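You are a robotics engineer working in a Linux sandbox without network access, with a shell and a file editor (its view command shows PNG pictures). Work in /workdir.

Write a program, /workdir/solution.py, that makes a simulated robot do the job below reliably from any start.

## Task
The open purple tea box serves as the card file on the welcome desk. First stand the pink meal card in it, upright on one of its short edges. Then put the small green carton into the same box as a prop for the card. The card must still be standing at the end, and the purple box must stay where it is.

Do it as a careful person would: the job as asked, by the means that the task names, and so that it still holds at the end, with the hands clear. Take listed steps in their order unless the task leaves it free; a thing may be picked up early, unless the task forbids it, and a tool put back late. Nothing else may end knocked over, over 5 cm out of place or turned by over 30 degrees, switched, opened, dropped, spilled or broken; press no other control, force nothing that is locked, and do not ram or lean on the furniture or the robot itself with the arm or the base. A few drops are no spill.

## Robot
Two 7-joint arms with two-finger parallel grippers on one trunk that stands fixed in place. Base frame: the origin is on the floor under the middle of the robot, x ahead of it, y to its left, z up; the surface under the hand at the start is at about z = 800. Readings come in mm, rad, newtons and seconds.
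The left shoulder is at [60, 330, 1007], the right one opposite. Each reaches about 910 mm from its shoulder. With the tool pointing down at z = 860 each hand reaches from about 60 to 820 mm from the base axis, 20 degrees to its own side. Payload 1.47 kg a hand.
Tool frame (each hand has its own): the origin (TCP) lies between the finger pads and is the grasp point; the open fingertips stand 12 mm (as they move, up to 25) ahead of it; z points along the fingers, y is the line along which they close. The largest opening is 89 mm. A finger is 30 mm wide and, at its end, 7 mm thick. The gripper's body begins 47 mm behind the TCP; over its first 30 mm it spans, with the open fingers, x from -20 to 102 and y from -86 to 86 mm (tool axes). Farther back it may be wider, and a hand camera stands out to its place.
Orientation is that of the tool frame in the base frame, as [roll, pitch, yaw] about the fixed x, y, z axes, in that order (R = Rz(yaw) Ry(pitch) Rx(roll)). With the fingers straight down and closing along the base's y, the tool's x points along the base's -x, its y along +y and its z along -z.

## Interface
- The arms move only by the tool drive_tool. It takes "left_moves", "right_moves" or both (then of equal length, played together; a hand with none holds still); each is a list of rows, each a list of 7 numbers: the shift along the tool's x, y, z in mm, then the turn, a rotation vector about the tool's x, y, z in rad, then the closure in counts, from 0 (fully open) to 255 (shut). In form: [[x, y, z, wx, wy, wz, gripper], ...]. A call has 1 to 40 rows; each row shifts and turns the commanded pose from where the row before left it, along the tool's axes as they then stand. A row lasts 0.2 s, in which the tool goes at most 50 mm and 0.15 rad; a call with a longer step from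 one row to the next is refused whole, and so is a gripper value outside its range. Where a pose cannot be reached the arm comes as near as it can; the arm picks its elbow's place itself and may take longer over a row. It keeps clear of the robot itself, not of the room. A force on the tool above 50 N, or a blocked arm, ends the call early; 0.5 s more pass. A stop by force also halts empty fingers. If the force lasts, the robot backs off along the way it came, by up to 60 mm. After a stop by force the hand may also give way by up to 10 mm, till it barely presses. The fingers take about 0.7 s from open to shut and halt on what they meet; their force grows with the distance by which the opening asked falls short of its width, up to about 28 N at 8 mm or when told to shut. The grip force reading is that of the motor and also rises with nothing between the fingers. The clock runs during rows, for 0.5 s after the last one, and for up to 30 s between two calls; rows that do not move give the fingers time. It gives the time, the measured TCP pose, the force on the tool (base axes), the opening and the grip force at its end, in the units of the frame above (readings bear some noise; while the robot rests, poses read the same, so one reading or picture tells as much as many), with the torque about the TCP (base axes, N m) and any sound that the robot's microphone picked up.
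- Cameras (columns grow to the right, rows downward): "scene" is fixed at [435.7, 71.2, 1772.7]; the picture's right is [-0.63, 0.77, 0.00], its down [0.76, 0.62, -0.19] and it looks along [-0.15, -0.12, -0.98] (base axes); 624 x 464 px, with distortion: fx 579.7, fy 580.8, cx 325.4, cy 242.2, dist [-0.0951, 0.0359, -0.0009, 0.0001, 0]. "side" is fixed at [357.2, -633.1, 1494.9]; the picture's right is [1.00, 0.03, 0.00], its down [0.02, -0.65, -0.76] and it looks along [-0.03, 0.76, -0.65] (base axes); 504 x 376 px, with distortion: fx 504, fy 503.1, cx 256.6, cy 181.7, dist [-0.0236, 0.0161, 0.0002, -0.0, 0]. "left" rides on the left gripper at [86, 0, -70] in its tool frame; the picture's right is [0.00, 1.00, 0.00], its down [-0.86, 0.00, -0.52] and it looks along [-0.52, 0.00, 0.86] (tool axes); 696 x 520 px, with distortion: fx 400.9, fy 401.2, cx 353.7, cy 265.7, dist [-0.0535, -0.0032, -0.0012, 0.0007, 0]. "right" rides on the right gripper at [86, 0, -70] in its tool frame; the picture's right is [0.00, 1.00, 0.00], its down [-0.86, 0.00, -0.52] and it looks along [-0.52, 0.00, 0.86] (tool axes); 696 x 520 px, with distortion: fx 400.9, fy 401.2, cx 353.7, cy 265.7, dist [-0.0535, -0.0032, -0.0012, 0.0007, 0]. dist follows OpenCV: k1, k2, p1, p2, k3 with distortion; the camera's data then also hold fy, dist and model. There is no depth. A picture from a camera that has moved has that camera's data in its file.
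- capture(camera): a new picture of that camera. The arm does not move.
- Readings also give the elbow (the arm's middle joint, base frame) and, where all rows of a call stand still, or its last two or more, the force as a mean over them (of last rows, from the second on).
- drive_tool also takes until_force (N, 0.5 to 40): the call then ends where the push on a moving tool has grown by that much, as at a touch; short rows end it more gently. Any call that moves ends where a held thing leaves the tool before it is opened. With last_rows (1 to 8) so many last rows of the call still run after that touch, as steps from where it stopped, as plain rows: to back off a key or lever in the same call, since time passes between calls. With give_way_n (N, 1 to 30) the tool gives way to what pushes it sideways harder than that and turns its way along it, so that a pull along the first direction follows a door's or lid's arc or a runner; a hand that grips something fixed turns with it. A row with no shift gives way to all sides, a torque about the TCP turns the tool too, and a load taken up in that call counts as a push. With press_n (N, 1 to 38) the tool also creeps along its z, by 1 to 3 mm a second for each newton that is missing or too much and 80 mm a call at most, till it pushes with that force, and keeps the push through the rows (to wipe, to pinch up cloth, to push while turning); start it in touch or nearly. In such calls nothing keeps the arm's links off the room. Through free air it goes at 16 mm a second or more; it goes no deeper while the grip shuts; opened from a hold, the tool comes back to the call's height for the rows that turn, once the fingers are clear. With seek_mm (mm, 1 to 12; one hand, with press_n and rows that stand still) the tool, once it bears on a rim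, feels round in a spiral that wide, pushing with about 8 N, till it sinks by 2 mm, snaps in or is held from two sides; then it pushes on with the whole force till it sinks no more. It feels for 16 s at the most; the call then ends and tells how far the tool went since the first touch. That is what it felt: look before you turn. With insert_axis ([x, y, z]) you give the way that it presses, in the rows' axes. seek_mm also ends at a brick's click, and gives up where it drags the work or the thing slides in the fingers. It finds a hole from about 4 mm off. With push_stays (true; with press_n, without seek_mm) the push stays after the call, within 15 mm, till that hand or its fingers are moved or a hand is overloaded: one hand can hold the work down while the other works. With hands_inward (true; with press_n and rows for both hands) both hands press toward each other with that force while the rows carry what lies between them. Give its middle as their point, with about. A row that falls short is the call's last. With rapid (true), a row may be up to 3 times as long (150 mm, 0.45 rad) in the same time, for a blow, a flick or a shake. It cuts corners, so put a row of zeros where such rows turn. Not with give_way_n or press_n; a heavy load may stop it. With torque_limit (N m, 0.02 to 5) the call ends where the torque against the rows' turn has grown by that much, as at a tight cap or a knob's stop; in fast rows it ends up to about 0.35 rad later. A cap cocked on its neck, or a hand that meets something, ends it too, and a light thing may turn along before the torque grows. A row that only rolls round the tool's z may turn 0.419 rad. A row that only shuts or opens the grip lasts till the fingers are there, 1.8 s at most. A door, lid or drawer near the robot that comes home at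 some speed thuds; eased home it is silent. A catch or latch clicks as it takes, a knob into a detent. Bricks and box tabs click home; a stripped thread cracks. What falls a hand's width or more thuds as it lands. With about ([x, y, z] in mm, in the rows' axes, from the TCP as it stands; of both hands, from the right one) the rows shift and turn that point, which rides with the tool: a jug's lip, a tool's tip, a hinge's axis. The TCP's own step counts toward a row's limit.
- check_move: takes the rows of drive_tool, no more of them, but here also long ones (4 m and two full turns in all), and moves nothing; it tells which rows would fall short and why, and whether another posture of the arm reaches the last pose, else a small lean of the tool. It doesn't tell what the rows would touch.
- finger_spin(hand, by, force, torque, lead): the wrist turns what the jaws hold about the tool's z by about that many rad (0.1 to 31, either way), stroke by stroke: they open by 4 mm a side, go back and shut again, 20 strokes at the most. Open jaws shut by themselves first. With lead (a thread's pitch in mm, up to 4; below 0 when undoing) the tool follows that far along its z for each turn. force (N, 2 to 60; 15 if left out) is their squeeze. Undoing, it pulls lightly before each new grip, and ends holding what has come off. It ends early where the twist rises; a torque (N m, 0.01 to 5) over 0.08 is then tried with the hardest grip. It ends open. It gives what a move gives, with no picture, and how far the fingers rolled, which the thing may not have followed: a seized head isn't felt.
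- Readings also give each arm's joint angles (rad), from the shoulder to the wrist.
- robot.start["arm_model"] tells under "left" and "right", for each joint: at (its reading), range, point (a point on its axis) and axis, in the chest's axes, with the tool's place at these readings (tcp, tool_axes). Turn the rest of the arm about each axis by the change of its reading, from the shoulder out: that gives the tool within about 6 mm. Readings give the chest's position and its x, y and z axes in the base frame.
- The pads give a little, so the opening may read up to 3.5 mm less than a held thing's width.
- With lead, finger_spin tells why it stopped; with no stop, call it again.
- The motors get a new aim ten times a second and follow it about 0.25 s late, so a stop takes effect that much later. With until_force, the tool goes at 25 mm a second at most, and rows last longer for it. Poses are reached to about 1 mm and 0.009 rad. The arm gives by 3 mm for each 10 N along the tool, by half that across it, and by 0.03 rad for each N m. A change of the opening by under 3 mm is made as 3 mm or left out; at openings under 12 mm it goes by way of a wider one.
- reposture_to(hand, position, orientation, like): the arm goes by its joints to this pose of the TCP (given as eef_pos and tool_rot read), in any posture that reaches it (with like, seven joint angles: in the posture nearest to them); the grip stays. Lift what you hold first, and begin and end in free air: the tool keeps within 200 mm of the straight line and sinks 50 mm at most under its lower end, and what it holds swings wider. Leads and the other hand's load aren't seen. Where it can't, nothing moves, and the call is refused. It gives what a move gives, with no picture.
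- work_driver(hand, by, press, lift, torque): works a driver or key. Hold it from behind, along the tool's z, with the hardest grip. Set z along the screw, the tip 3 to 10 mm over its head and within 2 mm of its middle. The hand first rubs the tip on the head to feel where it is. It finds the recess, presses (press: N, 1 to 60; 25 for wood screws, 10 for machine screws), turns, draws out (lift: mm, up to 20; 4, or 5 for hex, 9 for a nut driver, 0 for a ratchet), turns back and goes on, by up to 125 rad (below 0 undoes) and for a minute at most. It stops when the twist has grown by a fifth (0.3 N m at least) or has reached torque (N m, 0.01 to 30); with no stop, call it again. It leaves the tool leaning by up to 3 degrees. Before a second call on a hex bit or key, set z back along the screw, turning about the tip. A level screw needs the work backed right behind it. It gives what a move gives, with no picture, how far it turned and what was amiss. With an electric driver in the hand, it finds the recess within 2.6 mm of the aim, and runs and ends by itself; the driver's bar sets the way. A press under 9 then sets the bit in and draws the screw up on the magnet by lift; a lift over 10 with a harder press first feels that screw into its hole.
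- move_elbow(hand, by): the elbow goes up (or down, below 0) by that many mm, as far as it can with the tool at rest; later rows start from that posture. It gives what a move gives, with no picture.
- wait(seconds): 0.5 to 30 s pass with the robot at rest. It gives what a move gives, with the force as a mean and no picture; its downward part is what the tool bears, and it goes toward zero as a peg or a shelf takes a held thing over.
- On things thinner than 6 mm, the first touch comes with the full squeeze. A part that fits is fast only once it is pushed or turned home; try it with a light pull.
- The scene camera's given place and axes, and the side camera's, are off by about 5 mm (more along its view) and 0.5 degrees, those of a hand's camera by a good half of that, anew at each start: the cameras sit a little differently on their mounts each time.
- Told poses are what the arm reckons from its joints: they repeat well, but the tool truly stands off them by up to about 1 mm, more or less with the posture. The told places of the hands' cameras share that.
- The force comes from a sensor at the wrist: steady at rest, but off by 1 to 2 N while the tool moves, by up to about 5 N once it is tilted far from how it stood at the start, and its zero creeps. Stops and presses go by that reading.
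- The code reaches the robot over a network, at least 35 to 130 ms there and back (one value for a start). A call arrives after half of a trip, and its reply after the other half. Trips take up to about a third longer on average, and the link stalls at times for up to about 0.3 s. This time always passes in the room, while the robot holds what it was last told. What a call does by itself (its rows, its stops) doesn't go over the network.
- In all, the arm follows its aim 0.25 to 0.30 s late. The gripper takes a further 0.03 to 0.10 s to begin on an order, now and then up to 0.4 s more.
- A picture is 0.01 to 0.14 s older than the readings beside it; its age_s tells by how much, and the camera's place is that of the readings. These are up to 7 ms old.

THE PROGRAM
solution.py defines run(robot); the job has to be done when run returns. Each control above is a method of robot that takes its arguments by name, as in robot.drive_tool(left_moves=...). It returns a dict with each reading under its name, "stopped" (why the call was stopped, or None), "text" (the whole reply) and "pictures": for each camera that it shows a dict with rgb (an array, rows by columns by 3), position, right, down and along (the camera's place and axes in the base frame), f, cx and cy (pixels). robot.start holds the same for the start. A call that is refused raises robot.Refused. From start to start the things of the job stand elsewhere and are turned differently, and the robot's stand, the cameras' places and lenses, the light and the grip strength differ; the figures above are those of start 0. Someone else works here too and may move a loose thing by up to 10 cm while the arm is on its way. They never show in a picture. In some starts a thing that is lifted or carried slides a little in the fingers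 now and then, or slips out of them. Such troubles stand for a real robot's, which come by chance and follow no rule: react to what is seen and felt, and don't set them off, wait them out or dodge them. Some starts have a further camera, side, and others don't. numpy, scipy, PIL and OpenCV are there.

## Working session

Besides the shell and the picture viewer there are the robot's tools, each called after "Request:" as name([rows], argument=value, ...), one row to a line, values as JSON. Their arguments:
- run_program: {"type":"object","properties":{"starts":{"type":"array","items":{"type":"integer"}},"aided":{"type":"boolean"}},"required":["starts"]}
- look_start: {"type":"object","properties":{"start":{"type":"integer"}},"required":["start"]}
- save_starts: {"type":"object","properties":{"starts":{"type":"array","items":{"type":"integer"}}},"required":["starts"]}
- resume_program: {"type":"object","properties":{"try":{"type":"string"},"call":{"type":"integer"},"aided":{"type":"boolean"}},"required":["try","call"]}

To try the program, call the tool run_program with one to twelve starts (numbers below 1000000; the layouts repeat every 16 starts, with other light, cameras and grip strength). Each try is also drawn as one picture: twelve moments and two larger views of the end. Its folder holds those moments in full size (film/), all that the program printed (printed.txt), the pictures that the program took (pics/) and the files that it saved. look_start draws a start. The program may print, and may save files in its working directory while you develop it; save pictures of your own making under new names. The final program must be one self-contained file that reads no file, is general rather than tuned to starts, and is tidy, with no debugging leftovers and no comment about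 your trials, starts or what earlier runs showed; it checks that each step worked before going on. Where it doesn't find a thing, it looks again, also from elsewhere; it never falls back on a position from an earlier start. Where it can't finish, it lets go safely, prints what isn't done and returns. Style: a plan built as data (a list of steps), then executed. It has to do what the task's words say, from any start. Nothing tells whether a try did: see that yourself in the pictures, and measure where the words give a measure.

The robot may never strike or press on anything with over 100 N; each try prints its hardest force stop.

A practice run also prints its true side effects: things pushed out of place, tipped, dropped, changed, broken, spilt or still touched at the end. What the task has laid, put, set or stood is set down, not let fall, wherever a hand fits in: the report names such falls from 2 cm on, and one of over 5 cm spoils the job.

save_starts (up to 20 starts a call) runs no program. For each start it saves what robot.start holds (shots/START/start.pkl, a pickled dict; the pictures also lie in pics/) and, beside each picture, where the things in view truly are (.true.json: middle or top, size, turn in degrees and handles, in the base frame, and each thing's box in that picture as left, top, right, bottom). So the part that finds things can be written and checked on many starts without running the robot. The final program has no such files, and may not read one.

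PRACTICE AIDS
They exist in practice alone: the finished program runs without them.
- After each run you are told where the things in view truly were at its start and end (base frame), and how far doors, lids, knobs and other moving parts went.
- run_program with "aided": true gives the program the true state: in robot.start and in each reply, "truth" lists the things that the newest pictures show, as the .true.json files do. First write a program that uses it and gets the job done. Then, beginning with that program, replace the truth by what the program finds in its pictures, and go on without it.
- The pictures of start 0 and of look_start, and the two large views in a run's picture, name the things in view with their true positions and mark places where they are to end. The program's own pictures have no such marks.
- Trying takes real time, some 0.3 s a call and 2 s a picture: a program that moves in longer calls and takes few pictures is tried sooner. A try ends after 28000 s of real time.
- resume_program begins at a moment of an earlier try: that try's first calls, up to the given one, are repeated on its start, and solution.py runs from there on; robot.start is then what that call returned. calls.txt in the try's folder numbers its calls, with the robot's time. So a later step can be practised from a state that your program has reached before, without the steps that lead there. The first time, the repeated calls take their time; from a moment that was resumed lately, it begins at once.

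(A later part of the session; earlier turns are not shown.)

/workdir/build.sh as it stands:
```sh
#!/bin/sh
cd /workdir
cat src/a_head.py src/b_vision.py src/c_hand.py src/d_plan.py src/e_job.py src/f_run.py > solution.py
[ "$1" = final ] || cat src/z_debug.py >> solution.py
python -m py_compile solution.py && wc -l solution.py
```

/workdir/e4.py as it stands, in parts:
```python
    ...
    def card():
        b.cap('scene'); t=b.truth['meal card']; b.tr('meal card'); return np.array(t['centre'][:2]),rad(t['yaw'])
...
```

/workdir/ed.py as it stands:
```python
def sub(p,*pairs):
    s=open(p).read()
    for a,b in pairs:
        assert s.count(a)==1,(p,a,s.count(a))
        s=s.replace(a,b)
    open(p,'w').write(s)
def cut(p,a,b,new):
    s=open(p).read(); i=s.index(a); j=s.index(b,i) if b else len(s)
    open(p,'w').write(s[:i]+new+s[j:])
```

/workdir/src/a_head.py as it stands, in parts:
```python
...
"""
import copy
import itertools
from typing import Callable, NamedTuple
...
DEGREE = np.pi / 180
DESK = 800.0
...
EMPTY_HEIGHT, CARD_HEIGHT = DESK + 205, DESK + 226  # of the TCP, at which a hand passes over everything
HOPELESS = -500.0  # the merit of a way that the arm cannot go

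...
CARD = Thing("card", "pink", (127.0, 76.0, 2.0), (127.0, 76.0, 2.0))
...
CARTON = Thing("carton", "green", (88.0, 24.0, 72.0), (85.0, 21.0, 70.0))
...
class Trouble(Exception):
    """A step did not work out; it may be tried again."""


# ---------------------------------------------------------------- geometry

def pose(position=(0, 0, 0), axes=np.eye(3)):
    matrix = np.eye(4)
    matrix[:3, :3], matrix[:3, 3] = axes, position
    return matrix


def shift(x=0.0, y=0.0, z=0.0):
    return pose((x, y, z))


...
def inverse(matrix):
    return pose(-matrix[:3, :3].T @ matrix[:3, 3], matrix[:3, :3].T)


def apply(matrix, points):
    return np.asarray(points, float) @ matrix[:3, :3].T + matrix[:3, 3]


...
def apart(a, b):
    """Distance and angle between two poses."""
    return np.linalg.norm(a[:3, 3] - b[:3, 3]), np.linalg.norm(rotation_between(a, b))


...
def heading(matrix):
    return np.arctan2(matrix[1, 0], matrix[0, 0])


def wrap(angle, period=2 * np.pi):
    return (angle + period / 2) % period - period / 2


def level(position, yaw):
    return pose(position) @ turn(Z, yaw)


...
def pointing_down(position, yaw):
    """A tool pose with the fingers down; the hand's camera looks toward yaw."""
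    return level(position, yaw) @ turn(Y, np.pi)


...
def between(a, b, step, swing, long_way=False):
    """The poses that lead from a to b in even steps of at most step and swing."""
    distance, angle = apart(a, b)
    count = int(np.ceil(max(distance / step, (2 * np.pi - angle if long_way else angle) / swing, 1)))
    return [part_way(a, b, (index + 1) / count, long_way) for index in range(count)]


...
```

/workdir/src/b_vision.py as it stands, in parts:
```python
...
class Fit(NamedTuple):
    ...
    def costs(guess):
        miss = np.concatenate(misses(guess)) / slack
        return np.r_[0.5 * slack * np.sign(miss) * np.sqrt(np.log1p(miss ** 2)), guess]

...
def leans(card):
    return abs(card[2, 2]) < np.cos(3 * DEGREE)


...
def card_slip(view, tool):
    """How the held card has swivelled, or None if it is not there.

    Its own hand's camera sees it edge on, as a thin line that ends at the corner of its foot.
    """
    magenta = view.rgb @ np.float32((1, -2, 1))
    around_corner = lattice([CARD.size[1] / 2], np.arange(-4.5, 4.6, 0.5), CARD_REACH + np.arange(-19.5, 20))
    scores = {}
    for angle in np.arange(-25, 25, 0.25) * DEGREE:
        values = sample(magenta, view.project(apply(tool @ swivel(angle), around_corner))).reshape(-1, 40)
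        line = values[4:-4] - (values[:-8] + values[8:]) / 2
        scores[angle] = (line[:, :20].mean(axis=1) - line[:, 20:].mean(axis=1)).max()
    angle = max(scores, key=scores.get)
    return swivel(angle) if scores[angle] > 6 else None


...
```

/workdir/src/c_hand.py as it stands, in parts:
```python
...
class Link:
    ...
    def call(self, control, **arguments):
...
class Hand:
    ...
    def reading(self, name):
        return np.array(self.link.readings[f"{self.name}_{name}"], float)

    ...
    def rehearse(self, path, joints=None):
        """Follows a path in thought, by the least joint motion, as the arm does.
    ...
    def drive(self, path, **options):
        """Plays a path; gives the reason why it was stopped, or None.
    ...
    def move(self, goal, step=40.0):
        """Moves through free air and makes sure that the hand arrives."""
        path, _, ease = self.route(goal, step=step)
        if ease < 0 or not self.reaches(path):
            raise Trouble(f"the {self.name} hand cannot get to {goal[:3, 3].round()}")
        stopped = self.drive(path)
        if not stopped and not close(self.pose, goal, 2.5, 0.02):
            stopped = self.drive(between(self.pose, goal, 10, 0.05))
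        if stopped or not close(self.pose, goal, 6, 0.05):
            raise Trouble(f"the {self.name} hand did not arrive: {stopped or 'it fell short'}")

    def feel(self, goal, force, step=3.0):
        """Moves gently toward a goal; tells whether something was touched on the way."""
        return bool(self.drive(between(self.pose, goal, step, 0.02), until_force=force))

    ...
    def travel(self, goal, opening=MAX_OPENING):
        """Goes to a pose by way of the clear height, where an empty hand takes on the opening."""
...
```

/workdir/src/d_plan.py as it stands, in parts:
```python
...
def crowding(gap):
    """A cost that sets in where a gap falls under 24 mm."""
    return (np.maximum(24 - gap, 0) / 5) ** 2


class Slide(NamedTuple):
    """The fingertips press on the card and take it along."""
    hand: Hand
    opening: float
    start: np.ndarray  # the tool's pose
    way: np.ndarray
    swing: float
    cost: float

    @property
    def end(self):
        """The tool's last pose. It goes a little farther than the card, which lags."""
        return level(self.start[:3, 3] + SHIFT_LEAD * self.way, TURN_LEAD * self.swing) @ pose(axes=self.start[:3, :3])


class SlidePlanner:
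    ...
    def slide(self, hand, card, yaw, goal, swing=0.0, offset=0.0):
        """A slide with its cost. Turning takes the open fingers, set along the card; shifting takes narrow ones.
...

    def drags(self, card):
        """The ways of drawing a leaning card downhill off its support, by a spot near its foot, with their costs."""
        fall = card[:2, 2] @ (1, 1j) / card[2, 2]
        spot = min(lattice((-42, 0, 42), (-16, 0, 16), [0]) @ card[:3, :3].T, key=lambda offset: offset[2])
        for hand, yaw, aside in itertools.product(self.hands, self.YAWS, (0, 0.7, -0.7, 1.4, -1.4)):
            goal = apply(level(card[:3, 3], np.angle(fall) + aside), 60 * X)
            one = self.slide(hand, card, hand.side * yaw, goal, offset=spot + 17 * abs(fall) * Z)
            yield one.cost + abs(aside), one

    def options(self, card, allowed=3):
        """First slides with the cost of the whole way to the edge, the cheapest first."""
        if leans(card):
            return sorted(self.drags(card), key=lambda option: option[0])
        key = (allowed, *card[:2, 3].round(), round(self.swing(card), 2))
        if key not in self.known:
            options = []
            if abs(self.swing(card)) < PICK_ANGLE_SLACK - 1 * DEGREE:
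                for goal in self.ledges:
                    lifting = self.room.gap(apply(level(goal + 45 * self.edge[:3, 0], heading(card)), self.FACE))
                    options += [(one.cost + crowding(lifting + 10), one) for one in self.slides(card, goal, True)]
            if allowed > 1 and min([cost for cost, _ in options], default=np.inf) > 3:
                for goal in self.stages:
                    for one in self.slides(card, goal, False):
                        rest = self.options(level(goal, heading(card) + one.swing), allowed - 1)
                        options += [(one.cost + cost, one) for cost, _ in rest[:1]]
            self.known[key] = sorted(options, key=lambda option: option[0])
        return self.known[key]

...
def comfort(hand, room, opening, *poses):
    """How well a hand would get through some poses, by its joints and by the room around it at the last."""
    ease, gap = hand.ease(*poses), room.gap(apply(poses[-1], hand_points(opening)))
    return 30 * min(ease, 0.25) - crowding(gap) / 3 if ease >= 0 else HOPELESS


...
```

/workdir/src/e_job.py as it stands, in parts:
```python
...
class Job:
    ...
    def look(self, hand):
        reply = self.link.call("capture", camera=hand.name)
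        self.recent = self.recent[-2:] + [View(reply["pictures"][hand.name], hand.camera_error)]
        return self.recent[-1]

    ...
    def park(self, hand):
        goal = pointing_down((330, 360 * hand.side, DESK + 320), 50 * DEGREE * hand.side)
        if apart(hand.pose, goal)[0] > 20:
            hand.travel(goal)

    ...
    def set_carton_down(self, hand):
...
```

```bash
cd /workdir && cat src/e_job.py
```

```text
# ---------------------------------------------------------------- the job

class Job:
    """What is known of the desk, and the skills that the plan calls on."""

    def __init__(self, robot):
        self.link = Link(robot)
        self.hands = self.left, self.right = Hand(self.link, "left"), Hand(self.link, "right")
        self.fixed_cameras = [name for name in ("scene", "side") if name in robot.start["pictures"]]
        self.overview, self.recent = [], []  # the fixed cameras' first views, and the hands' last ones
        self.places = {}  # of the things that are known to rest somewhere
        self.edge = self.box_home = None
        self.taker = None  # the hand that is to take the card
        self.spent = []  # the spots on the desk's edge at which the card could not be taken
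        self.hold = self.skin = None  # of the carton: the tool's pose as seen from its foot, and its look
        self.carton_inside = False

    def holder(self, thing):
        return next((hand for hand in self.hands if hand.load is thing), None)

    # ------------------------------------------------------------ looking

    def look(self, hand):
        reply = self.link.call("capture", camera=hand.name)
        self.recent = self.recent[-2:] + [View(reply["pictures"][hand.name], hand.camera_error)]
        return self.recent[-1]

    def look_wide(self):
        return [View(self.link.call("capture", camera=name)["pictures"][name]) for name in self.fixed_cameras]

    def park(self, hand):
        goal = pointing_down((330, 360 * hand.side, DESK + 320), 50 * DEGREE * hand.side)
        if apart(hand.pose, goal)[0] > 20:
            hand.travel(goal)

    def use(self, hand):
        """Gives a hand the desk to itself."""
        self.park(self.right if hand is self.left else self.left)
        return hand

    def hand_for(self, spot):
        """The hand that is at work, if it easily reaches a spot, else the nearer one."""
        return min(self.hands, key=lambda hand: max(hand.distance(spot), 610) + abs(hand.pose[1, 3]) / 100)

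    def look_down(self, hand, spot, yaws, height=DESK + 225, stand_off=15, asides=(0, 70, -70, 130, -130)):
        """Looks at a spot from above, at the first of the yaws that the arm manages, from as near as it can."""
        self.use(hand)
        offsets = sorted(itertools.product((15, -10, 65, 130), asides), key=lambda o: np.hypot(o[0] - stand_off, o[1]))
        for (back, aside), yaw in itertools.product(offsets, yaws):
            goal = level((*spot[:2], height), yaw) @ pointing_down((-back, aside, 0), 0)
            if hand.ease(goal) > 0.1:
                hand.travel(goal)
                return self.look(hand)
        raise Trouble(f"the {hand.name} hand cannot look at {spot[:2].round()}")

    @staticmethod
    def yaws(hand, change):
        """The yaws that suit a hand, first those that differ by about change from its present one."""
        choices = hand.side * np.arange(0, 181, 30) * DEGREE
        return sorted(choices, key=lambda yaw: abs(abs(wrap(yaw - hand.yaw)) - change))

    def search(self, thing):
        """Roughly where a thing is: by the fixed cameras, then with the arms out of their way, then by the hands."""
        def views():
            yield from self.look_wide()
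            self.park_hands()
            yield from self.look_wide()
            for hand in self.hands:
                for x, y in ((380, 300), (380, 60), (600, 60), (600, 300)):
                    yield self.look_down(hand, np.array([x, y * hand.side, DESK]), self.yaws(hand, 0), DESK + 280)
        for view in views():
            spot = whereabouts(view, thing)
            if spot is not None:
                return spot
        raise Trouble(f"the {thing.name} is nowhere to be seen")

    def aim(self, thing, hand=None, change=0.0):
        """Brings a hand's camera over a thing; gives the hand, the view and roughly where the thing is."""
        spot = self.places[thing][:3, 3] if thing in self.places else self.search(thing)
        for tolerance in (45, 45, 70, 100):
            looker = hand or self.hand_for(spot)
            view = self.look_down(looker, spot, self.yaws(looker, change))
            seen = whereabouts(view, thing)
            if seen is not None and np.linalg.norm((seen - spot)[:2]) < tolerance:
                return looker, view, seen
            spot, change = (self.search(thing), 50 * DEGREE) if seen is None else (seen, change)
        raise Trouble(f"the {thing.name} does not come into view")

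    def locate(self, thing):
        """Measures a thing that rests on the desk, from two sides."""
        for change in (0, 50 * DEGREE, 50 * DEGREE):
            hand, first, spot = self.aim(thing, change=change)
            second = self.look_down(hand, spot, self.yaws(hand, 90 * DEGREE)[:3])
            place = find_resting([first, second], thing)
            if place is not None:
                self.places[thing] = place
                return place
        self.places.pop(thing, None)
        raise Trouble(f"the {thing.name} cannot be made out")

    def confirm(self, thing, *views, freedom=None):
        """Measures a thing afresh in close views, and objects if it is no longer where it was."""
        found = fit(views, thing, self.places[thing], freedom, reaches=(12, 7, 4))
        if not found.sound or not close(found.place, self.places[thing], 6, 6 * DEGREE):
            del self.places[thing]
            raise Trouble(f"the {thing.name} is not where it was")
        self.places[thing] = found.place
        return found.place

    def room(self, solids, views=None):
        return Room(self.recent + (views or self.overview), self.edge, self.places, solids)

    # ------------------------------------------------------------ getting ready

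    def clear_view(self):
        self.park_hands()
        self.overview = self.look_wide()

    def calibrate(self, hand):
        """Finds how a hand's camera sits on its mount, from the card as seen from three sides."""
        hand.camera_error = np.eye(4)
        _, _, spot = self.aim(CARD, hand)
        views = []
        for yaw, height in ((10, 210), (95, 160), (180, 185)):
            yaws = hand.side * (yaw + np.array([0, -20, 20, -40])) * DEGREE
            views.append(self.look_down(hand, spot, yaws, DESK + height))
        place = find_resting(views[-1:], CARD)
        if place is None:
            raise Trouble("the card cannot be made out")
        found = fit(views, CARD, place, camera_freedom=(3, 3, 3, 0.006, 0.006, 0.006), reaches=(25, 14, 8, 5, 3))
        if not found.sound or found.support.sum(axis=1).min() < 200:
            raise Trouble("the views of the card do not agree")
        hand.camera_error, self.places[CARD], self.recent = found.camera_error, found.place, []

    def find_edge(self):
        for y in (100, 220, 0):
            view = self.look_down(self.left, np.array([290, y, DESK]), np.array([180, 160]) * DEGREE, DESK + 205)
            self.edge = find_desk_edge(view)
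            if self.edge is not None:
                return
        raise Trouble("the desk's edge cannot be made out")

    def find_box(self):
        """Gives the box's place, and measures it first if it is not known."""
        if BOX not in self.places:
            box = self.locate(BOX)
            hand = self.hand_for(box[:3, 3])
            along = sorted(heading(box) + np.array([0, np.pi]), key=lambda yaw: abs(wrap(yaw - hand.yaw)))
            view = self.look_down(hand, box[:3, 3], along, asides=(0,))
            self.places[BOX] = right_way_round(view, self.confirm(BOX, view))
        if self.box_home is None:
            self.box_home = self.places[BOX]
        return self.places[BOX]

    def inspect_box(self):
        """Looks into the box from two sides; gives the pose of the card if that stands in it, else None."""
        box, views = self.find_box(), []
        hand = self.hand_for(box[:3, 3])
        slanted = heading(box) + np.array([55, 125, -55, -125]) * DEGREE
        for least in (0, 0.7):
            yaws = [yaw for yaw in slanted if abs(wrap(yaw - hand.yaw)) >= least]
            yaws.sort(key=lambda yaw: abs(wrap(yaw - hand.side * np.pi / 2)))
            views.append(self.look_down(hand, box[:3, 3], yaws, DESK + 240, stand_off=65))
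        box = self.confirm(BOX, *views)
        mouth = apply(box, lattice(np.arange(-56, 57, 2), np.arange(-22, 23, 2), [BRIM - 4]))
        self.carton_inside = np.mean([view.shows("green", mouth) for view in views]) > 0.03
        card = self.places[CARD] = find_standing_card(views, box)
        if card is None:
            del self.places[CARD]
        return card

    # ------------------------------------------------------------ the card

    def best_seat(self, hand):
        """The merit, the slot, the lean and the hand's yaw that best suit the card and, after it, the carton."""
        box, room, options = self.find_box(), self.room(()), []
        for end in (0, np.pi):
            slot = box @ turn(Z, end)
            later = carton_route(self.hands, room, self.places[CARTON], slot).merit if CARTON in self.places else 0
            for lean, yaw in itertools.product((1, -1), (0, np.pi)):
                now = comfort(hand, room, 20, card_entry(slot, lean, yaw), card_seat(slot, lean, yaw))
                options.append((now + max(later, HOPELESS / 4), end, lean, yaw))
        return max(options)

    def ready_card(self):
        """Brings the card to where the fingers get round it. If it stands somewhere, it is there already."""
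        if self.carton_inside:
            raise Trouble("the carton is in the box before the card")
        if self.holder(CARD):
            return
        in_box = (CARD not in self.places or stands(self.places[CARD])) and self.inspect_box() is not None
        seats = {hand: self.best_seat(hand)[0] for hand in self.hands}
        for _ in range(8):
            card = self.places[CARD] if in_box else self.locate(CARD)
            if stands(card):
                self.taker = self.taker or max(seats, key=seats.get)
                return
            room = self.room((BOX, CARTON), self.look_wide())
            planners = {hand: SlidePlanner(room, self.edge, self.hands, hand, self.spent) for hand in self.hands}
            self.taker = self.taker or max(self.hands, key=lambda hand: seats[hand] - planners[hand].cost(card))
            if planners[self.taker].ready(card):
                return
            slides = (slide for _, slide in planners[self.taker].options(card))
            self.slide_card(next((slide for slide in slides if slide.hand.ease(slide.start, slide.end) > 0.1), None))
        raise Trouble("the card does not follow the fingers")

    def slide_card(self, slide):
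        if slide is None:
            self.taker = None
            raise Trouble("there is no way to slide the card to the edge")
        hand = self.use(slide.hand)
        hand.travel(raised(slide.start, DESK + 112), slide.opening)
        card = self.confirm(CARD, self.look(hand))
        hand.move(shift(z=14) @ slide.start, step=20)
        if not hand.feel(shift(z=-10) @ slide.start, 3, step=4) or hand.pose[2, 3] > slide.start[2, 3] + 6:
            raise Trouble("the fingers did not come down on the card")
        start, end = hand.pose, shift(z=hand.pose[2, 3] - slide.start[2, 3]) @ slide.end
        hand.drive([start] * 4 + between(start, end, 5, 0.055), press_n=6 if slide.swing else 8)
        self.places[CARD] = shift(*(hand.pose - start)[:2, 3]) @ card
        hand.drive(between(hand.pose, shift(z=30) @ hand.pose, 10, 0.1))

    def pick_up_card(self):
        if self.holder(CARD):
            return
        if stands(self.places[CARD]):
            self.draw_card_out(self.use(self.taker))
        else:
            self.take_card_from_edge(self.use(self.taker))

    def take_card_from_edge(self, hand):
        """Lays the hand level before the card's jutting end, and points it down again whatever comes of it.

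        The card is brought well over the desk before it is turned upright.
        """
        card = self.places[CARD]
        grip = ledge_grip(card, hand)
        before = shift(*-40 * grip[:2, 2], -17) @ grip
        self.spent.append(card[:3, 3])
        hand.travel(pointing_down((*card[:2, 3], DESK + 170), hand.side * PICK_ANGLE), PICK_OPENING)
        hand.move(shift(z=77) @ before)
        try:
            self.confirm(CARD, self.look(hand))
            self.pinch_card(hand, before, grip)
            self.spent.pop()
            hand.move(shift(*(45 * self.edge[:3, 0] + 45 * Z)) @ grip, step=12)
        finally:
            hand.rise(DESK + 160)
            hand.move(pose(apply(self.edge, (110, 170 * hand.side, 160)), grip[:3, :3]))
            hand.move(pointing_down(apply(self.edge, (180, 190 * hand.side, 245)), hand.side * PICK_ANGLE))

    def pinch_card(self, hand, before, grip):
        """Reaches round the card's end, raises it on the lower finger and closes; backs out if that fails."""
        hand.move(before, step=25)
        try:
            if hand.feel(shift(z=-17) @ grip, 4, step=6):
                raise Trouble("the fingers met something on their way round the card")
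            hand.asked_opening = 16
            hand.drive(between(hand.pose, shift(z=-2) @ grip, 4, 0.02))
            hand.take(CARD, [0], CARD_HEIGHT)
        except Trouble:
            hand.asked_opening = PICK_OPENING
            hand.move(shift(z=before[2, 3] - hand.pose[2, 3]) @ hand.pose, step=5)
            hand.move(before, step=10)
            raise
        del self.places[CARD]

    def draw_card_out(self, hand):
        """Takes a card that stands, in the box or against something, by its top.

        If it leans far, the open fingers first lead its top back over its foot.
        """
        card, room = self.places[CARD], self.room(())
        foot = card @ turn(Y, np.sign(card[2, 0]) * np.pi / 2) @ shift(z=-CARD.size[0] / 2)
        lean, top = np.arcsin(foot[2, 0]), CARD.size[0] * Z
        righted = foot @ turn(Y, lean - np.clip(lean, -10 * DEGREE, 10 * DEGREE))
        grips = [righted @ pointing_down((0, 0, CARD_REACH), yaw) for yaw in (np.pi / 2, -np.pi / 2)]
        grip = max(grips, key=lambda grip: comfort(hand, room, 36, grip @ shift(z=-100), grip))
        overhang = apply(foot, top) - apply(righted, top)
        astride = raised(shift(*overhang) @ grip @ shift(z=-10), DESK + BOX.size[2] + fingertip(36) + 7)
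        hand.travel(astride @ shift(z=-35), 36)
        if any(hand.feel(goal, 2, step=4) for goal in (astride, shift(*-0.3 * overhang[:2]) @ astride, grip)):
            raise Trouble("the fingers met something on their way round the card")
        hand.take(CARD, [20, 8, 0], CARD_HEIGHT)
        del self.places[CARD]
        hand.move(grip @ shift(z=-100), step=10)

    def stand_card(self):
        hand = self.use(self.taker)
        merit, end, lean, yaw = self.best_seat(hand)
        if merit < HOPELESS / 2:
            self.lay_card_down(hand)
            raise Trouble(f"the {hand.name} hand does not reach the box")
        hand.travel(card_entry(self.places[BOX] @ turn(Z, end), lean, yaw))
        view = self.look(hand)
        slot, slip = self.confirm(BOX, view) @ turn(Z, end), card_slip(view, hand.pose)
        if slip is None:
            raise Trouble("the card does not show in the hand")
        seat = card_seat(slot, lean, yaw)
        tool = seat @ inverse(slip)
        hand.move(card_entry(slot, lean, yaw) @ inverse(slip))
        touched = hand.feel(shift(z=12) @ tool, 2) or hand.feel(shift(z=-6) @ tool, 2, step=1.5)
        if not touched or hand.pose[2, 3] > tool[2, 3] + 30:
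            raise Trouble("the card did not come down on the box's floor")
        hand.release(20)
        self.places[CARD] = seat @ pose((0, 0, CARD_REACH - CARD.size[0] / 2), np.column_stack([Z, X, Y]))
        hand.move(hand.pose @ shift(z=-50), step=10)

    def lay_card_down(self, hand):
        """Lets the card down on its far edge, at a low slope, and draws the fingers from under it."""
        hold = card_grip(shift(), hand, 25 * DEGREE)
        tool = free_spot(hand, self.hands, self.room((BOX, CARTON), self.look_wide()), self.edge, hold)
        hand.travel(shift(z=30) @ tool)
        hand.feel(shift(z=-3) @ tool, 1.5)
        hand.release(16)
        hand.move(hand.pose @ shift(z=-45), step=5)
        self.taker = None

    def check_card(self):
        card = self.inspect_box()
        if card is None:
            raise Trouble("the card does not stand in the box")
        foot, up = stance(self.places[BOX], card)
        cramped = up[2] < np.cos(13 * DEGREE) or abs(foot[0]) < 13 or foot[1] * np.sign(up[1]) < 9
        if cramped and not self.carton_inside:
            raise Trouble("the card leaves no room for the carton")

    # ------------------------------------------------------------ the carton

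    def card_slot(self):
        """The box's pose with x toward the card's end."""
        box = self.places[BOX]
        return box @ turn(Z, np.pi * (stance(box, self.places[CARD])[0][0] < 0))

    def prop_seat(self, height):
        """The tool's pose that stands the carton against the card's foot, with the fingers clear of the card."""
        slot = self.card_slot()
        foot, up = stance(slot, self.places[CARD])
        along = np.clip(foot[0] - CARD.size[1] / 2 - 36, 2.5 - END_WALL, 7 - END_WALL)
        aside = np.clip(foot[1] - np.sign(up[1]) * (CARTON.size[1] / 2 + 2.5), -3.5, 3.5)
        return carton_seat(slot, height, along, aside)

    def fetch_carton(self):
        """Gets the carton, upright, into a hand that reaches the box."""
        if self.carton_inside:
            return
        for _ in range(4):
            carton, room = self.locate(CARTON), self.room((BOX, CARD))
            if lies_flat(carton):
                self.set_carton_down(self.take_flat_carton(room))
                continue
            route = carton_route(self.hands, room, carton, self.card_slot())
            self.take_carton(route.hand, route.end)
            if route.direct:
                return
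            self.set_carton_down(route.hand)
        raise Trouble("the carton cannot be brought into a hand that reaches the box")

    def take_carton(self, hand, end):
        self.use(hand).travel(shift(z=50) @ carton_grips(self.places[CARTON])[end], 40)
        carton = self.confirm(CARTON, *self.recent[-2:], self.look(hand))
        grip, height = carton_grips(carton)[end], carton_height(carton)
        self.close_on_carton(hand, grip, CARTON.size[1], height)
        self.hold = carton_grip(shift(-carton_length(height) / 2), height)
        self.skin = Skin(self.look(hand), hand.pose, carton_length(height), height)
        hand.rise(step=15)

    def take_flat_carton(self, room):
        """Takes a carton that lies flat so that it can be stood on its end; gives the hand that holds it."""
        def merit(option):
            hand, grip = option[0], grips[option[1]][0]
            return comfort(hand, room, MAX_OPENING, grip @ shift(z=-60), grip) - hand.distance(grip[:3, 3]) / 500
        grips = slanted_grips(self.places[CARTON])
        hand, end = max(itertools.product(self.hands, (0, 1)), key=merit)
        self.use(hand).travel(grips[end][0] @ shift(z=-60))
        grip, foot = slanted_grips(self.confirm(CARTON, *self.recent[-2:], self.look(hand)))[end]
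        self.close_on_carton(hand, grip, CARTON.size[2], CARTON.size[2])
        self.hold = inverse(foot) @ grip
        hand.rise(step=15)
        return hand

    def close_on_carton(self, hand, grip, width, height):
        hand.move(grip @ shift(z=-24), step=15)
        if hand.feel(grip, 2, step=4):
            raise Trouble("the fingers met something on their way round the carton")
        hand.take(CARTON, np.add(width, CARTON_SQUEEZE), carrying_height(height))
        del self.places[CARTON]

    def set_carton_down(self, hand):
        tool = free_spot(hand, self.hands, self.room((BOX, CARD), self.look_wide()), self.edge, self.hold)
        self.use(hand).travel(shift(z=35) @ tool)
        if not hand.feel(shift(z=-6) @ tool, 2):
            raise Trouble("the carton did not come down on the desk")
        hand.release(min(hand.asked_opening + 20, MAX_OPENING))
        self.places[CARTON] = tool @ inverse(self.hold) @ shift(z=CARTON.size[2] / 2)
        hand.move(hand.pose @ shift(z=-50), step=12)

    def put_carton_in(self):
        if self.carton_inside:
            return
        hand, height = self.holder(CARTON), self.skin.height
        self.use(hand).travel(raised(self.prop_seat(height), hand.clear_height))
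        for above in (16, 8):
            view = self.look(hand)
            self.confirm(BOX, view, freedom=(10, 10, 0, 0, 0, 0))  # too little of the rim shows to tell its turn
            slip = self.skin.slip(view, hand.pose)
            if slip is None:
                raise Trouble("the carton has shifted too far in the fingers")
            tool = self.prop_seat(height) @ inverse(slip)
            hand.move(shift(z=BRIM - FLOOR + above) @ tool, step=12)
        tips = apply(tool, hand_points(24))[:, 2].min()
        short = max(self.places[BOX][2, 3] + BRIM - TIP_DEPTH - tips, -3)
        if hand.feel(shift(z=short) @ tool, 2, step=4) and hand.pose[2, 3] > tool[2, 3] + 16:
            raise Trouble("the carton met something on its way into the box")
        hand.release(29)
        hand.move(shift(z=50) @ hand.pose, step=8)

    # ------------------------------------------------------------ the end

    def check_result(self):
        card = self.inspect_box()
        if not self.carton_inside:
            raise Trouble("the carton is not in the box")
        if card is None or abs(card[2, 0]) < np.cos(20 * DEGREE):
            raise Trouble("the card no longer stands upright")
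        distance = apart(self.places[BOX], self.box_home)[0]
        if distance > 10:
            print(f"The box stands {distance:.0f} mm from where it was first seen.")

    def park_hands(self):
        for hand in self.hands:
            self.park(hand)

    def recover(self):
        """Gets the hands clear after a trouble. The carton is set down, to be gripped afresh."""
        for hand in self.hands:
            hand.rise()
            if hand.load is CARTON:
                self.set_carton_down(hand)

    def give_up(self):
        """Sets down what is still held and takes the hands away."""
        self.recover()
        if self.holder(CARD):
            self.lay_card_down(self.holder(CARD))
        self.park_hands()
```

```bash
cd /workdir && cat src/f_run.py src/z_debug.py res.py ed.py off.py lg.sh sm.py
```

```text
# ---------------------------------------------------------------- the plan

class Step(NamedTuple):
    name: str
    action: Callable
    back_to: str = ""  # the step to go on from after a trouble; the same one if left empty


PLAN = [
    Step("clear the view", Job.clear_view),
    Step("calibrate the right camera", lambda job: job.calibrate(job.right)),
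    Step("find the carton", lambda job: job.locate(CARTON)),
    Step("calibrate the left camera", lambda job: job.calibrate(job.left)),
    Step("find the desk's edge", Job.find_edge),
    Step("find the box", Job.find_box),
    Step("bring the card within grasp", Job.ready_card),
    Step("pick up the card", Job.pick_up_card, "bring the card within grasp"),
    Step("stand the card in the box", Job.stand_card, "bring the card within grasp"),
    Step("check the card", Job.check_card, "bring the card within grasp"),
    Step("pick up the carton", Job.fetch_carton, "check the card"),
    Step("put the carton in the box", Job.put_carton_in, "check the card"),
    Step("check the result", Job.check_result, "check the card"),
    Step("take the hands away", Job.park_hands),
]
TRIES = 8


def attempt(name, action, job):
    """Runs an action; tells whether it went without trouble."""
    try:
        action(job)
    except Trouble as trouble:
        print(f"{name}: {trouble}")
        return False
    return True


def run(robot):
    job = Job(robot)
    names = [step.name for step in PLAN]
    index, failures = 0, []
    while index < len(PLAN):
        step = PLAN[index]
        if attempt(step.name, step.action, job):
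            index += 1
            continue
        failures.append(step.name)
        if failures.count(step.name) == TRIES:
            any(attempt("let go", Job.give_up, job) for _ in range(2))
            print("Not done:", "; ".join(names[index:]))
            return
        any(attempt("get clear", Job.recover, job) for _ in range(2))
        index = names.index(step.back_to or step.name)
    print("The card stands in the box, and the carton props it.")


# ---- development only
import time as _t, warnings; warnings.simplefilter("ignore",UserWarning)
np.set_printoptions(precision=1,suppress=True,linewidth=200)
_LOG=[]
def _log(*a): _LOG.append(' '.join(str(x) for x in a)); open('debug.txt','w').write('\n'.join(_LOG)+'\n')
def _p(m):
    return 'None' if m is None else f"{m[:3,3].round(1)} {Rotation.from_matrix(m[:3,:3]).as_euler('xyz',degrees=True).round(1)}"
_N={'card':'meal card','box':'tea box','carton':'stock cube box'}
_S={'n':0,'truth':{}}
_call=Link.call
def _c(self,control,**k):
    _S['n']+=1; r=_call(self,control,**k)
    for t in r.get('truth') or []:
        if 'centre' in t: _S['truth'][t['name']]=t
    if control=='drive_tool':
        h='left' if 'left_moves' in k else 'right'
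        _log('   ',_S['n'],h[0],len(k[h+'_moves']),{a:b for a,b in k.items() if 'moves' not in a} or '','t',r['clock'],r[h+'_eef_pos'],'w',r[h+'_width'],'F',r[h+'_ft_force'],'el',round(r[h+'_elbow'][2]),(r['stopped'] or '').replace('the force on the tool changed by as much as was asked','TOUCH').split(';')[0][:160])
    elif control=='check_move':
        if 'fall short' in r['text']: _log('   ',_S['n'],'check',r['text'][:300])
    else: _log('   ',_S['n'],control,k)
    return r
Link.call=_c
def _tr(n):
    t=_S['truth'].get(_N[n]); return '' if t is None else f"TRUE {t['centre']} {t.get('yaw')} tilt {t.get('tilt')}"
def _wrap(cls,name,show):
    f=getattr(cls,name) if cls else globals()[name]
    def g(*a,**k):
        t=_t.time(); r=f(*a,**k); _log(' ',name,show(r,*a),f'({_t.time()-t:.1f}s)'); return r
    setattr(cls,name,g) if cls else globals().__setitem__(name,g)
_wrap(Job,'locate',lambda r,s,th,*a:f'{th.name} {_p(r)} {_tr(th.name)}')
_wrap(Job,'confirm',lambda r,s,th,*a:f'{th.name} {_p(r)} {_tr(th.name)}')
_wrap(Job,'best_seat',lambda r,s,h,*a:f'{h.name} {np.round(r,1)}')
def _st(s,r):
    if r is None: return 'None'
    f,u=stance(s.places[BOX],r); return f"foot {f} lean {np.degrees(np.arcsin(u[:2]))}"
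_wrap(Job,'inspect_box',lambda r,s:f"{_st(s,r)} inside {s.carton_inside} {_tr('card')} carton {_tr('carton')}")
_wrap(None,'free_spot',lambda r,*a:_p(r))
_wrap(Job,'take_carton',lambda r,s,h,e:f'{h.name} {e}')
_wrap(Job,'search',lambda r,s,th:f'{th.name} {r}')
_wrap(Job,'slide_card',lambda r,s,sl:f'{sl.hand.name} {sl.opening} {_p(sl.start)} way {sl.way} swing {sl.swing/DEGREE:.0f} cost {sl.cost:.1f}')
_wrap(None,'card_slip',lambda r,*a:f"{_p(r)} {_tr('card')}")
_wrap(Skin,'slip',lambda r,*a:f"{_p(r)} {_tr('carton')}")
_wrap(None,'find_desk_edge',lambda r,*a:_p(r))
_fit=fit
def fit(views,thing,*a,**k):
    r=_fit(views,thing,*a,**k)
    if len(views)==1 or len(k.get('reaches',()))==3 or not r.sound and thing is not BOX and not a[1:]: _log('      fit',thing.name,_p(r.place),r.support.tolist(),r.sound)
    return r
def _step(s):
    def act(job):
        _log('STEP',s.name,'call',_S['n'],f'real {_t.time()-_T0:.0f}')
        _STATES[_S['n']]=_dump(job,s.name); _pk.dump(_STATES,open('states.pkl','wb'))
        if _SAB and _SAB[0][0]==s.name: _log('SABOTAGE'); _SAB.pop(0)[1](job)
        try: s.action(job)
        except Trouble as e: _log('TROUBLE',e); raise
    return s._replace(action=act)
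_T0=_t.time()
import pickle as _pk
_STATES={}; _SAB=[]
_TH={t.name:t for t in (CARD,BOX,CARTON)}
def _dump(j,name):
    st=j.link.robot.start
    return _pk.dumps(dict(step=name,start={k:st[k] for k in ('arm_model','chest position','chest axes')},cams=j.fixed_cameras,
      hands=[(h.camera_error,h.asked_pose,h.asked_opening,h.load and h.load.name) for h in j.hands],places={t.name:p for t,p in j.places.items()},
      edge=j.edge,home=j.box_home,taker=j.taker and j.taker.name,hold=j.hold,skin=j.skin and j.skin.__dict__,inside=j.carton_inside))
def _resume(blob,call):
    d=_pk.loads(blob); init=Job.__init__; _S['n']=call
    def new(j,robot):
        robot.start.update(d['start']); robot.start['pictures']={c:None for c in d['cams']}
        if 'left_eef_pos' not in robot.start: robot.start.update({k:v for k,v in robot.wait(seconds=.5).items() if k!='pictures'})
        init(j,robot)
        for h,(e,p,o,l) in zip(j.hands,d['hands']): h.camera_error,h.asked_pose,h.asked_opening,h.load=e,p,o,_TH.get(l)
        j.places={_TH[n]:p for n,p in d['places'].items()}; j.edge,j.box_home,j.hold,j.carton_inside=d['edge'],d['home'],d['hold'],d['inside']
        j.taker=d['taker'] and getattr(j,d['taker'])
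        if d['skin']: j.skin=Skin.__new__(Skin); j.skin.__dict__=d['skin']
        j.overview=j.look_wide()
        if not any(h.load for h in j.hands) and 'pick up the card'!=d['step']: j.clear_view()
        names=[s.name for s in PLAN]
        for k in range(names.index(d['step'])):
            def skip(job,a=PLAN[k].action,first=[1]):
                if not _S.get('live'): return
                a(job)
            PLAN[k]=PLAN[k]._replace(action=skip)
        k=names.index(d['step']); a=PLAN[k].action
        def go(job): _S['live']=1; a(job)
        PLAN[k]=PLAN[k]._replace(action=go)
    Job.__init__=new
def _tip(job):
    c=job.locate(CARTON); h=job.use(job.hand_for(c[:3,3])); n=c[:3,1]*np.sign(c[1,1])*-np.sign(c[1,3]-job.places[BOX][1,3])*-1
    yaw=min((heading(c),heading(c)+np.pi),key=lambda y:abs(wrap(y-h.side*np.pi/2)))
    p=pointing_down((*(c[:3,3]-35*n)[:2],DESK+85),yaw); h.travel(p,0); h.drive(between(p,shift(*(50*n))@p,5,.1)); h.rise()
def _drop(thing):
    def f(job):
        h=job.holder(thing); h.asked_opening+=15; h.drive([h.asked_pose]*3) if 0 else None
        h.link.call('drive_tool',**{h.name+'_moves':h.rows([h.asked_pose]*3)}); h.asked_opening-=15
        h.link.call('drive_tool',**{h.name+'_moves':h.rows([h.asked_pose]*3)})
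    return f
def _lean(d,along=0):
    def f(job):
        h=job.holder(CARD); b=job.places[BOX]
        s=np.sign((inverse(b)@h.pose)[1,3])
        foot=b@shift(along,s*(33+d),-39)@turn(X,s*10*DEGREE)
        t=max((foot@pointing_down((0,0,CARD_REACH),y) for y in (0,np.pi)),key=lambda t:h.ease(t))
        h.travel(shift(z=10)@t); h.feel(shift(z=-5)@t,2); h.release(80); h.move(h.pose@shift(z=-80),10); raise Trouble('sabotage')
    return f
PLAN=[_step(s) for s in PLAN]
"""python res.py RUN CALL ["step name:sabotage" ...]  -> solution.py that resumes there"""
import sys,pickle,os
run,call=sys.argv[1],int(sys.argv[2]); S=pickle.load(open(f'runs/{run}/states.pkl','rb'))
if call not in S: print({c:pickle.loads(b)['step'] for c,b in S.items()}); sys.exit()
os.system('./build.sh')
with open('solution.py','a') as f:
    f.write(f'_resume({S[call]!r},{call})\n')
    for a in sys.argv[3:]: n,s=a.split(':'); f.write(f'_SAB.append(({n!r},{s}))\n')
def sub(p,*pairs):
    s=open(p).read()
    for a,b in pairs:
        assert s.count(a)==1,(p,a,s.count(a))
        s=s.replace(a,b)
    open(p,'w').write(s)
def cut(p,a,b,new):
    s=open(p).read(); i=s.index(a); j=s.index(b,i) if b else len(s)
    open(p,'w').write(s[:i]+new+s[j:])
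"""offline helpers on a run's pictures"""
import re,json,pc,geo,time,numpy as np,cv2
exec(''.join(open(f'src/{n}.py').read() for n in ('a_head','b_vision','c_hand','d_plan')))
np.set_printoptions(precision=1,suppress=True,linewidth=200)
def caps(run):
    return {int(m[1]):m[2] for m in re.finditer(r"^\s+(\d+) capture \{'camera': '(\w+)'\}",open(f'runs/{run}/debug.txt').read(),re.M)}
def errs(run):
    D=open(f'runs/{run}/debug.txt').read(); P=pc.pics(run); C=caps(run)
    steps=[(m[1],int(m[2])) for m in re.finditer(r'STEP (.*) call (\d+)',D)]; E={}
    for (n,a),(_,b) in zip(steps,steps[1:]):
        for h in('left','right'):
            if n==f'calibrate the {h} camera':
                vs=[View(geo.loadpic(P[c])) for c in C if a<c<=b and C[c]==h][-3:]
                pl=find_resting(vs[-1:],CARD)
                E[h]=fit(vs,CARD,pl,camera_freedom=(3,3,3,.006,.006,.006),reaches=(25,14,8,5,3)).camera_error
    return E
class Run:
    def __init__(s,run): s.P=pc.pics(run); s.C=caps(run); s.E=errs(run)
    def view(s,c): return View(geo.loadpic(s.P[c]),s.E.get(s.C[c],np.eye(4)))
    def true(s,c):
        import os
        f=s.P[c]+'.true.json'
        return json.load(open(f)) if os.path.exists(f) else None
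def montage(ims,n,f,path='pics/m.png'):
    ims=[cv2.resize(i,None,fx=f,fy=f,interpolation=cv2.INTER_AREA) for i in ims]
    h=max(i.shape[0] for i in ims); w=max(i.shape[1] for i in ims)
    ims=[np.pad(i,((0,h-i.shape[0]),(0,w-i.shape[1]),(0,0))) for i in ims]
    while len(ims)%n: ims.append(ims[0]*0)
    geo.save(path,np.vstack([np.hstack(ims[i:i+n]) for i in range(0,len(ims),n)]))
def pr(m): return 'None' if m is None else f"{m[:3,3].round(1)} {Rotation.from_matrix(m[:3,:3]).as_euler('xyz',degrees=True).round(1)}"
def draw(v,thing,place,reach=5,true=None,crop=None):
    im=geo.gam(np.uint8(v.rgb),.7).copy()
    pts,d,n,px=match_edges(v,thing,place,reach,0)
    if true is not None:
        for p in v.project(apply(true,rim()[0] if thing is BOX else outline(thing,apply(inverse(true),v.camera[:3,3]))[0])): cv2.circle(im,tuple(np.int32(p.round())),0,(0,255,255),-1)
    for p in px: cv2.circle(im,tuple(np.int32(p.round())),1,(255,255,0),-1)
    return im
#!/bin/sh
# usage: lg.sh run from-pattern [lines]
grep -v capture runs/$1/debug.txt | awk -v p="$2" '$0~p{f=1} f' | sed 's/stopped in row/row/; s/(left hand)//; s/(right hand)//; s/{.until_force.: /{u/; s/{.press_n.: /{p/' | cut -c1-${4:-200} | head -${3:-80}
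"""compact summary of runs: python sm.py 027"""
import sys,glob,re,numpy as np
def nums(s): return [float(x) for x in re.findall(r'-?\d+\.?\d*',s)]
for d in sorted(glob.glob(f'runs/{sys.argv[1]}*')):
    L=open(d+'/debug.txt').read().split('\n'); out=[]
    for l in L:
        l=l.strip()
        if l.startswith('slide_card'):
            m=re.match(r'slide_card (\w+) (\S+) .*way (\[.*?\]) swing (\S+) cost (\S+)',l); out.append(f'[{m[1][0]} {np.hypot(*nums(m[3])[:2]):.0f}mm {m[4]}d c{m[5]}]')
        elif l.startswith('locate card'):
            n=nums(l); out.append(f'({n[0]:.0f},{n[1]:.0f},{(n[5]+90)%180-90:.0f})')
        elif l.startswith('card_slip'): out.append('cslip '+(str(nums(l)[4]) if 'None' not in l[:15] else 'None'))
        elif l.startswith('slip'): n=nums(l); out.append('slip '+(f'{n[2]},{n[4]}' if 'None' not in l[:10] else 'None'))
        elif l.startswith('inspect_box'):
            n=nums(l); out.append('\n   insp '+(f'{n[0]:.0f},{n[1]:.0f},{n[4]:.0f}' if 'foot' in l else 'None')+(' in' if 'inside True' in l else ''))
        elif l.startswith('take_carton'): out.append(l[:19])
        elif l.startswith('TROUBLE') or l.startswith('SAB'): out.append('\n   '+l)
        elif re.match(r'\d+ [lr] ',l) and 'stopped' in l and 'TOUCH' not in l: out.append('<'+l.split()[0]+' '+l[l.index('stopped'):][:90]+'>')
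    print(d[5:],' '.join(out))
```

```bash
cd /workdir && cp -r src src_v2 && cat > /tmp/e1.py <<'EOF'
from ed import *
sub('src/b_vision.py',("scores[angle] = (line[:, :20].mean(axis=1) - line[:, 20:].mean(axis=1)).max()",
 "scores[angle] = line[:, :20].mean(axis=1).max() - 2 * line[:, 20:].mean(axis=1).max()"))
sub('src/a_head.py',('''    """A step did not work out; it may be tried again."""
''','''    """A step did not work out; it may be tried again."""


class OutOfReach(Trouble):
    """The arm cannot go where it was to go, and has not moved."""
'''),
('''HOPELESS = -500.0''','''EASY_YAW = 120 * DEGREE  # toward the hand's own side: its wrist has room to roll both ways from there
HOPELESS = -500.0'''))
sub('src/c_hand.py',('''            raise Trouble(f"the {self.name} hand cannot get to''','''            raise OutOfReach(f"the {self.name} hand cannot get to'''),
('''    def feel(self, goal''','''    def untwist(self):
        """If the arm has wound itself up, gives it the posture in which it would have come here from the start."""
        plain, _ = self.rehearse(between(self.model_tool, self.pose, 40, 0.13), self.model_joints)
        if np.abs(self.reading("joint angles") - plain).max() > 1:
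            self.link.call("reposture_to", hand=self.name, position=self.reading("eef_pos").tolist(),
                           orientation=self.reading("tool_rot").tolist(), like=plain.tolist())
            self.asked_pose = self.pose

    def feel(self, goal'''))
sub('src/e_job.py',('''        goal = pointing_down((330, 360 * hand.side, DESK + 320), 50 * DEGREE * hand.side)
        if apart(hand.pose, goal)[0] > 20:
            hand.travel(goal)
''','''        goal = pointing_down((300, 470 * hand.side, DESK + 320), 50 * DEGREE * hand.side)
        if apart(hand.pose, goal)[0] > 20:
            hand.travel(goal)
            if hand.load is None:
                hand.untwist()
'''),
('''                hand.travel(goal)
                return self.look(hand)
''','''                with contextlib.suppress(OutOfReach):
                    hand.travel(goal)
                    return self.look(hand)
'''),
('''            if hand.load is CARTON:
                self.set_carton_down(hand)
''','''            if hand.load is CARTON:
                self.set_carton_down(hand)
            if hand.load is None:
                self.park(hand)
'''),
('''        hand.move(shift(z=14) @ slide.start, step=20)
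        if not hand.feel(shift(z=-10) @ slide.start, 3, step=4) or hand.pose[2, 3] > slide.start[2, 3] + 6:
            raise Trouble("the fingers did not come down on the card")
        start, end = hand.pose, shift(z=hand.pose[2, 3] - slide.start[2, 3]) @ slide.end
        hand.drive([start] * 4 + between(start, end, 5, 0.055), press_n=6 if slide.swing else 8)
        self.places[CARD] = shift(*(hand.pose - start)[:2, 3]) @ card
''','''        hand.move(shift(z=14) @ slide.start, step=20)
        if leans(card):
            if any(hand.feel(goal, 2, step=4) for goal in (slide.start, slide.end)):
                raise Trouble("the fingers met something as they pushed the card off its support")
        elif hand.feel(shift(z=-10) @ slide.start, 3, step=4) and hand.pose[2, 3] < slide.start[2, 3] + 6:
            start, end = hand.pose, shift(z=hand.pose[2, 3] - slide.start[2, 3]) @ slide.end
            hand.drive([start] * 4 + between(start, end, 5, 0.055), press_n=6 if slide.swing else 8)
        else:
            raise Trouble("the fingers did not come down on the card")
        self.places[CARD] = shift(*(hand.pose - slide.start)[:2, 3]) @ card
'''))
sub('src/a_head.py',("import copy\n","import contextlib\nimport copy\n"))
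cut('src/d_plan.py','    def drags(self','    def options(self','''    def pushes(self, card):
        """The ways of pushing a leaning card sideways off its support, by an edge that rises, with their costs."""
        downhill = np.angle(card[:2, 2] @ (1, 1j) / card[2, 2])
        for middle in (np.array([X, -X, Y, -Y]) * CARD.size / 2) @ card[:3, :3].T:
            inward = np.angle(-middle[:2] @ (1, 1j))
            slant, height = wrap(downhill - inward), card[2, 3] - DESK
            if 30 * DEGREE < abs(slant) < 110 * DEGREE:
                under_edge = level((*middle[:2], max(1, (height + middle[2]) / 2 - 2) - height), inward)
                goal = apply(level(card[:3, 3], inward + np.sign(slant) * 15 * DEGREE), 100 * X)
                for hand, yaw, aside in itertools.product(self.hands, (inward, inward + np.pi), (6, 16)):
                    one = self.slide(hand, card, yaw, goal, offset=apply(under_edge, (-35, np.sign(slant) * aside, 0)))
                    yield one.cost + crowding(apply(inverse(self.edge), goal)[0] - 10), one

''')
sub('src/d_plan.py',("sorted(self.drags(card)","sorted(self.pushes(card)"),
('''    """The fingertips press on the card and take it along."""''','''    """The fingertips press on the card and take it along; a card that leans is pushed by its edge instead."""'''),
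('''    return 30 * min(ease, 0.25) - crowding(gap) / 3 if ease >= 0 else HOPELESS''',
'''    twist = abs(wrap(heading(poses[-1]) + np.pi - hand.side * EASY_YAW))
    return 30 * min(ease, 0.25) - twist - crowding(gap) / 3 if ease >= 0 else HOPELESS'''))
EOF
python /tmp/e1.py 2>&1 || (cd /workdir && PYTHONPATH=. python /tmp/e1.py); ./build.sh; awk 'length>120{print FILENAME": "FNR}' src/[a-f]*.py; cat t13.py; python res.py 036_start31 1
```

```text
1648 solution.py
from off import *
import glob,os,pickle
base={'028':'027_start6','029':'027_start6','032':'027_start6','033':'027_start6','034':'027_start7','035':'027_start7'}
cases=[]
for run in sorted(os.path.basename(p) for p in glob.glob('runs/021_*')+glob.glob('runs/02[789]_*')+glob.glob('runs/03[45]*')+glob.glob('runs/036_start28')):
    R=Run(run)
    if run[:3] in base: R.E=errs(base[run[:3]])
    L=open(f'runs/{run}/debug.txt').read().split('\n'); seen=[]; n=0
    for i,l in enumerate(L):
        m=re.match(r"\s+(\d+) capture \{'camera': '(left|right)'",l)
        if m: seen.append(int(m[1]))
        m=re.match(r"  locate carton \[(.*?)\] \[(.*?)\] (TRUE \[(.*?)\])?",l)
        if m:
            loc=pose(np.fromstring(m[1],sep=' '),Rotation.from_euler('xyz',np.fromstring(m[2],sep=' '),degrees=True).as_matrix())
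            tr=np.fromstring(m[4],sep=',') if m[4] else None
            if run[:3]=='035' and seen[-1]>330: continue
            if tr is None and loc[2,3]<840: continue
            nxt=[int(x[1]) for x in (re.match(r"\s+(\d+) capture \{'camera': '(left|right)'",k) for k in L[i:i+14]) if x][:1]
            isconf=any(k.startswith('      fit carton') for k in L[i:i+14])
            cs=seen[-2:]+(nxt if isconf else [])
            cases.append((run,cs,[(geo.loadpic(R.P[c]),R.E.get(R.C[c],np.eye(4))) for c in cs],loc,tr))
pickle.dump(cases,open('/tmp/cartons.pkl','wb')); print(len(cases),[(c[0],c[1],int(c[3][2,3])) for c in cases if c[3][2,3]>840])
{0: 'clear the view', 6: 'calibrate the right camera', 26: 'find the carton', 36: 'calibrate the left camera', 56: "find the desk's edge", 61: 'find the box', 74: 'bring the card within grasp', 104: 'pick up the card', 124: 'stand the card in the box', 126: 'bring the card within grasp', 272: 'pick up the card', 279: 'bring the card within grasp', 307: 'pick up the card', 314: 'bring the card within grasp', 342: 'pick up the card', 349: 'bring the card within grasp', 377: 'pick up the card', 384: 'bring the card within grasp', 412: 'pick up the card', 432: 'stand the card in the box', 434: 'bring the card within grasp', 535: 'pick up the card', 555: 'stand the card in the box', 565: 'check the card', 575: 'pick up the carton', 597: 'check the card', 605: 'pick up the carton', 629: 'put the carton in the box', 641: 'check the result', 651: 'take the hands away'}
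```

```bash
cd /workdir && python res.py 036_start31 126
```

```text
1648 solution.py
```

Request:
resume_program(try="036_start31", call=126)

```text
start 31: the program ran to its end; ended at 442 s after 255 calls; force stops 1, the hardest at 190 N; side effects: spilled 5 ml or g; stamp was pushed out of place; sanitiser pump was pressed out of turn; something was spilt; picture: runs/038_start31/film.png
truly, at the start (base frame, mm): meal card middle [330.0, -22.0, 801.0], turned 40.0 degrees; stock cube box middle [366.0, -145.0, 836.0], turned 107.0 degrees; tea box middle [578.0, -70.0, 839.0], turned -75.0 degrees; rubber stamp middle [530.0, 134.0, 839.0], turned -90.0 degrees; sanitiser pump middle [714.0, 90.0, 964.0], slid to -0.0 (shut 0.0, open 13.0); meal ticket printer print button middle [628.0, -355.0, 888.0], slid to -0.0 (shut 0.0, open 4.0); ticket tray middle [350.0, -426.0, 810.0], turned -90.0 degrees
truly, at the end (base frame, mm): meal card middle [572.0, -116.0, 866.0], turned -168.0 degrees; tea box top [593.0, -94.0, 803.0], turned -78.0 degrees; stock cube box middle [586.0, -79.0, 839.0], turned 102.0 degrees; tea box middle [593.0, -94.0, 839.0], turned -78.0 degrees; ticket tray middle [350.0, -426.0, 810.0], turned -90.0 degrees; coin middle [370.0, 450.0, 805.0], turned 90.0 degrees; coin middle [370.0, 500.0, 805.0], turned 90.0 degrees; coin dish middle [370.0, 450.0, 804.0], turned -90.0 degrees; coin middle [370.0, 400.0, 805.0], turned 90.0 degrees; meal ticket printer print button middle [628.0, -355.0, 888.0], slid to -0.0 (shut 0.0, open 4.0)
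truly, parts that move: sanitiser pump slides from 0 (shut) to 13 (open) mm: -0 at the start, -0 to 1.5 on the way, -0 at the end; meal ticket printer print button slides from 0 (shut) to 4 (open) mm: -0 at the start, -0 to -0 on the way, -0 at the end; meal ticket printer lid turns from 0 (shut) to 100 (open) degrees: -0 at the start, -0 to -0 on the way, -0 at the end; guest counter reset button slides from 0 (shut) to 4 (open) mm: -0 at the start, -0 to -0 on the way, -0 at the end; guest counter count button slides from 0 (shut) to 4 (open) mm: -0 at the start, -0 to -0 on the way, -0 at the end; top welcome desk drawer slides from 0 (shut) to 468 (open) mm: 0 at the start, 0 to 0 on the way, 0 at the end
bring the card within grasp: the fingers met something as they pushed the card off its support
bring the card within grasp: the left hand did not arrive: stopped in row 3 (left hand): the force on the tool passed its limit at 190 N (the readings are from after the stop); the commanded pose is now the measured one
stand the card in the box: the box is not where it was
stand the card in the box: the left hand cannot get to [ 582. -106. 1025.]
The box stands 28 mm from where it was first seen.
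The card stands in the box, and the carton props it.
```

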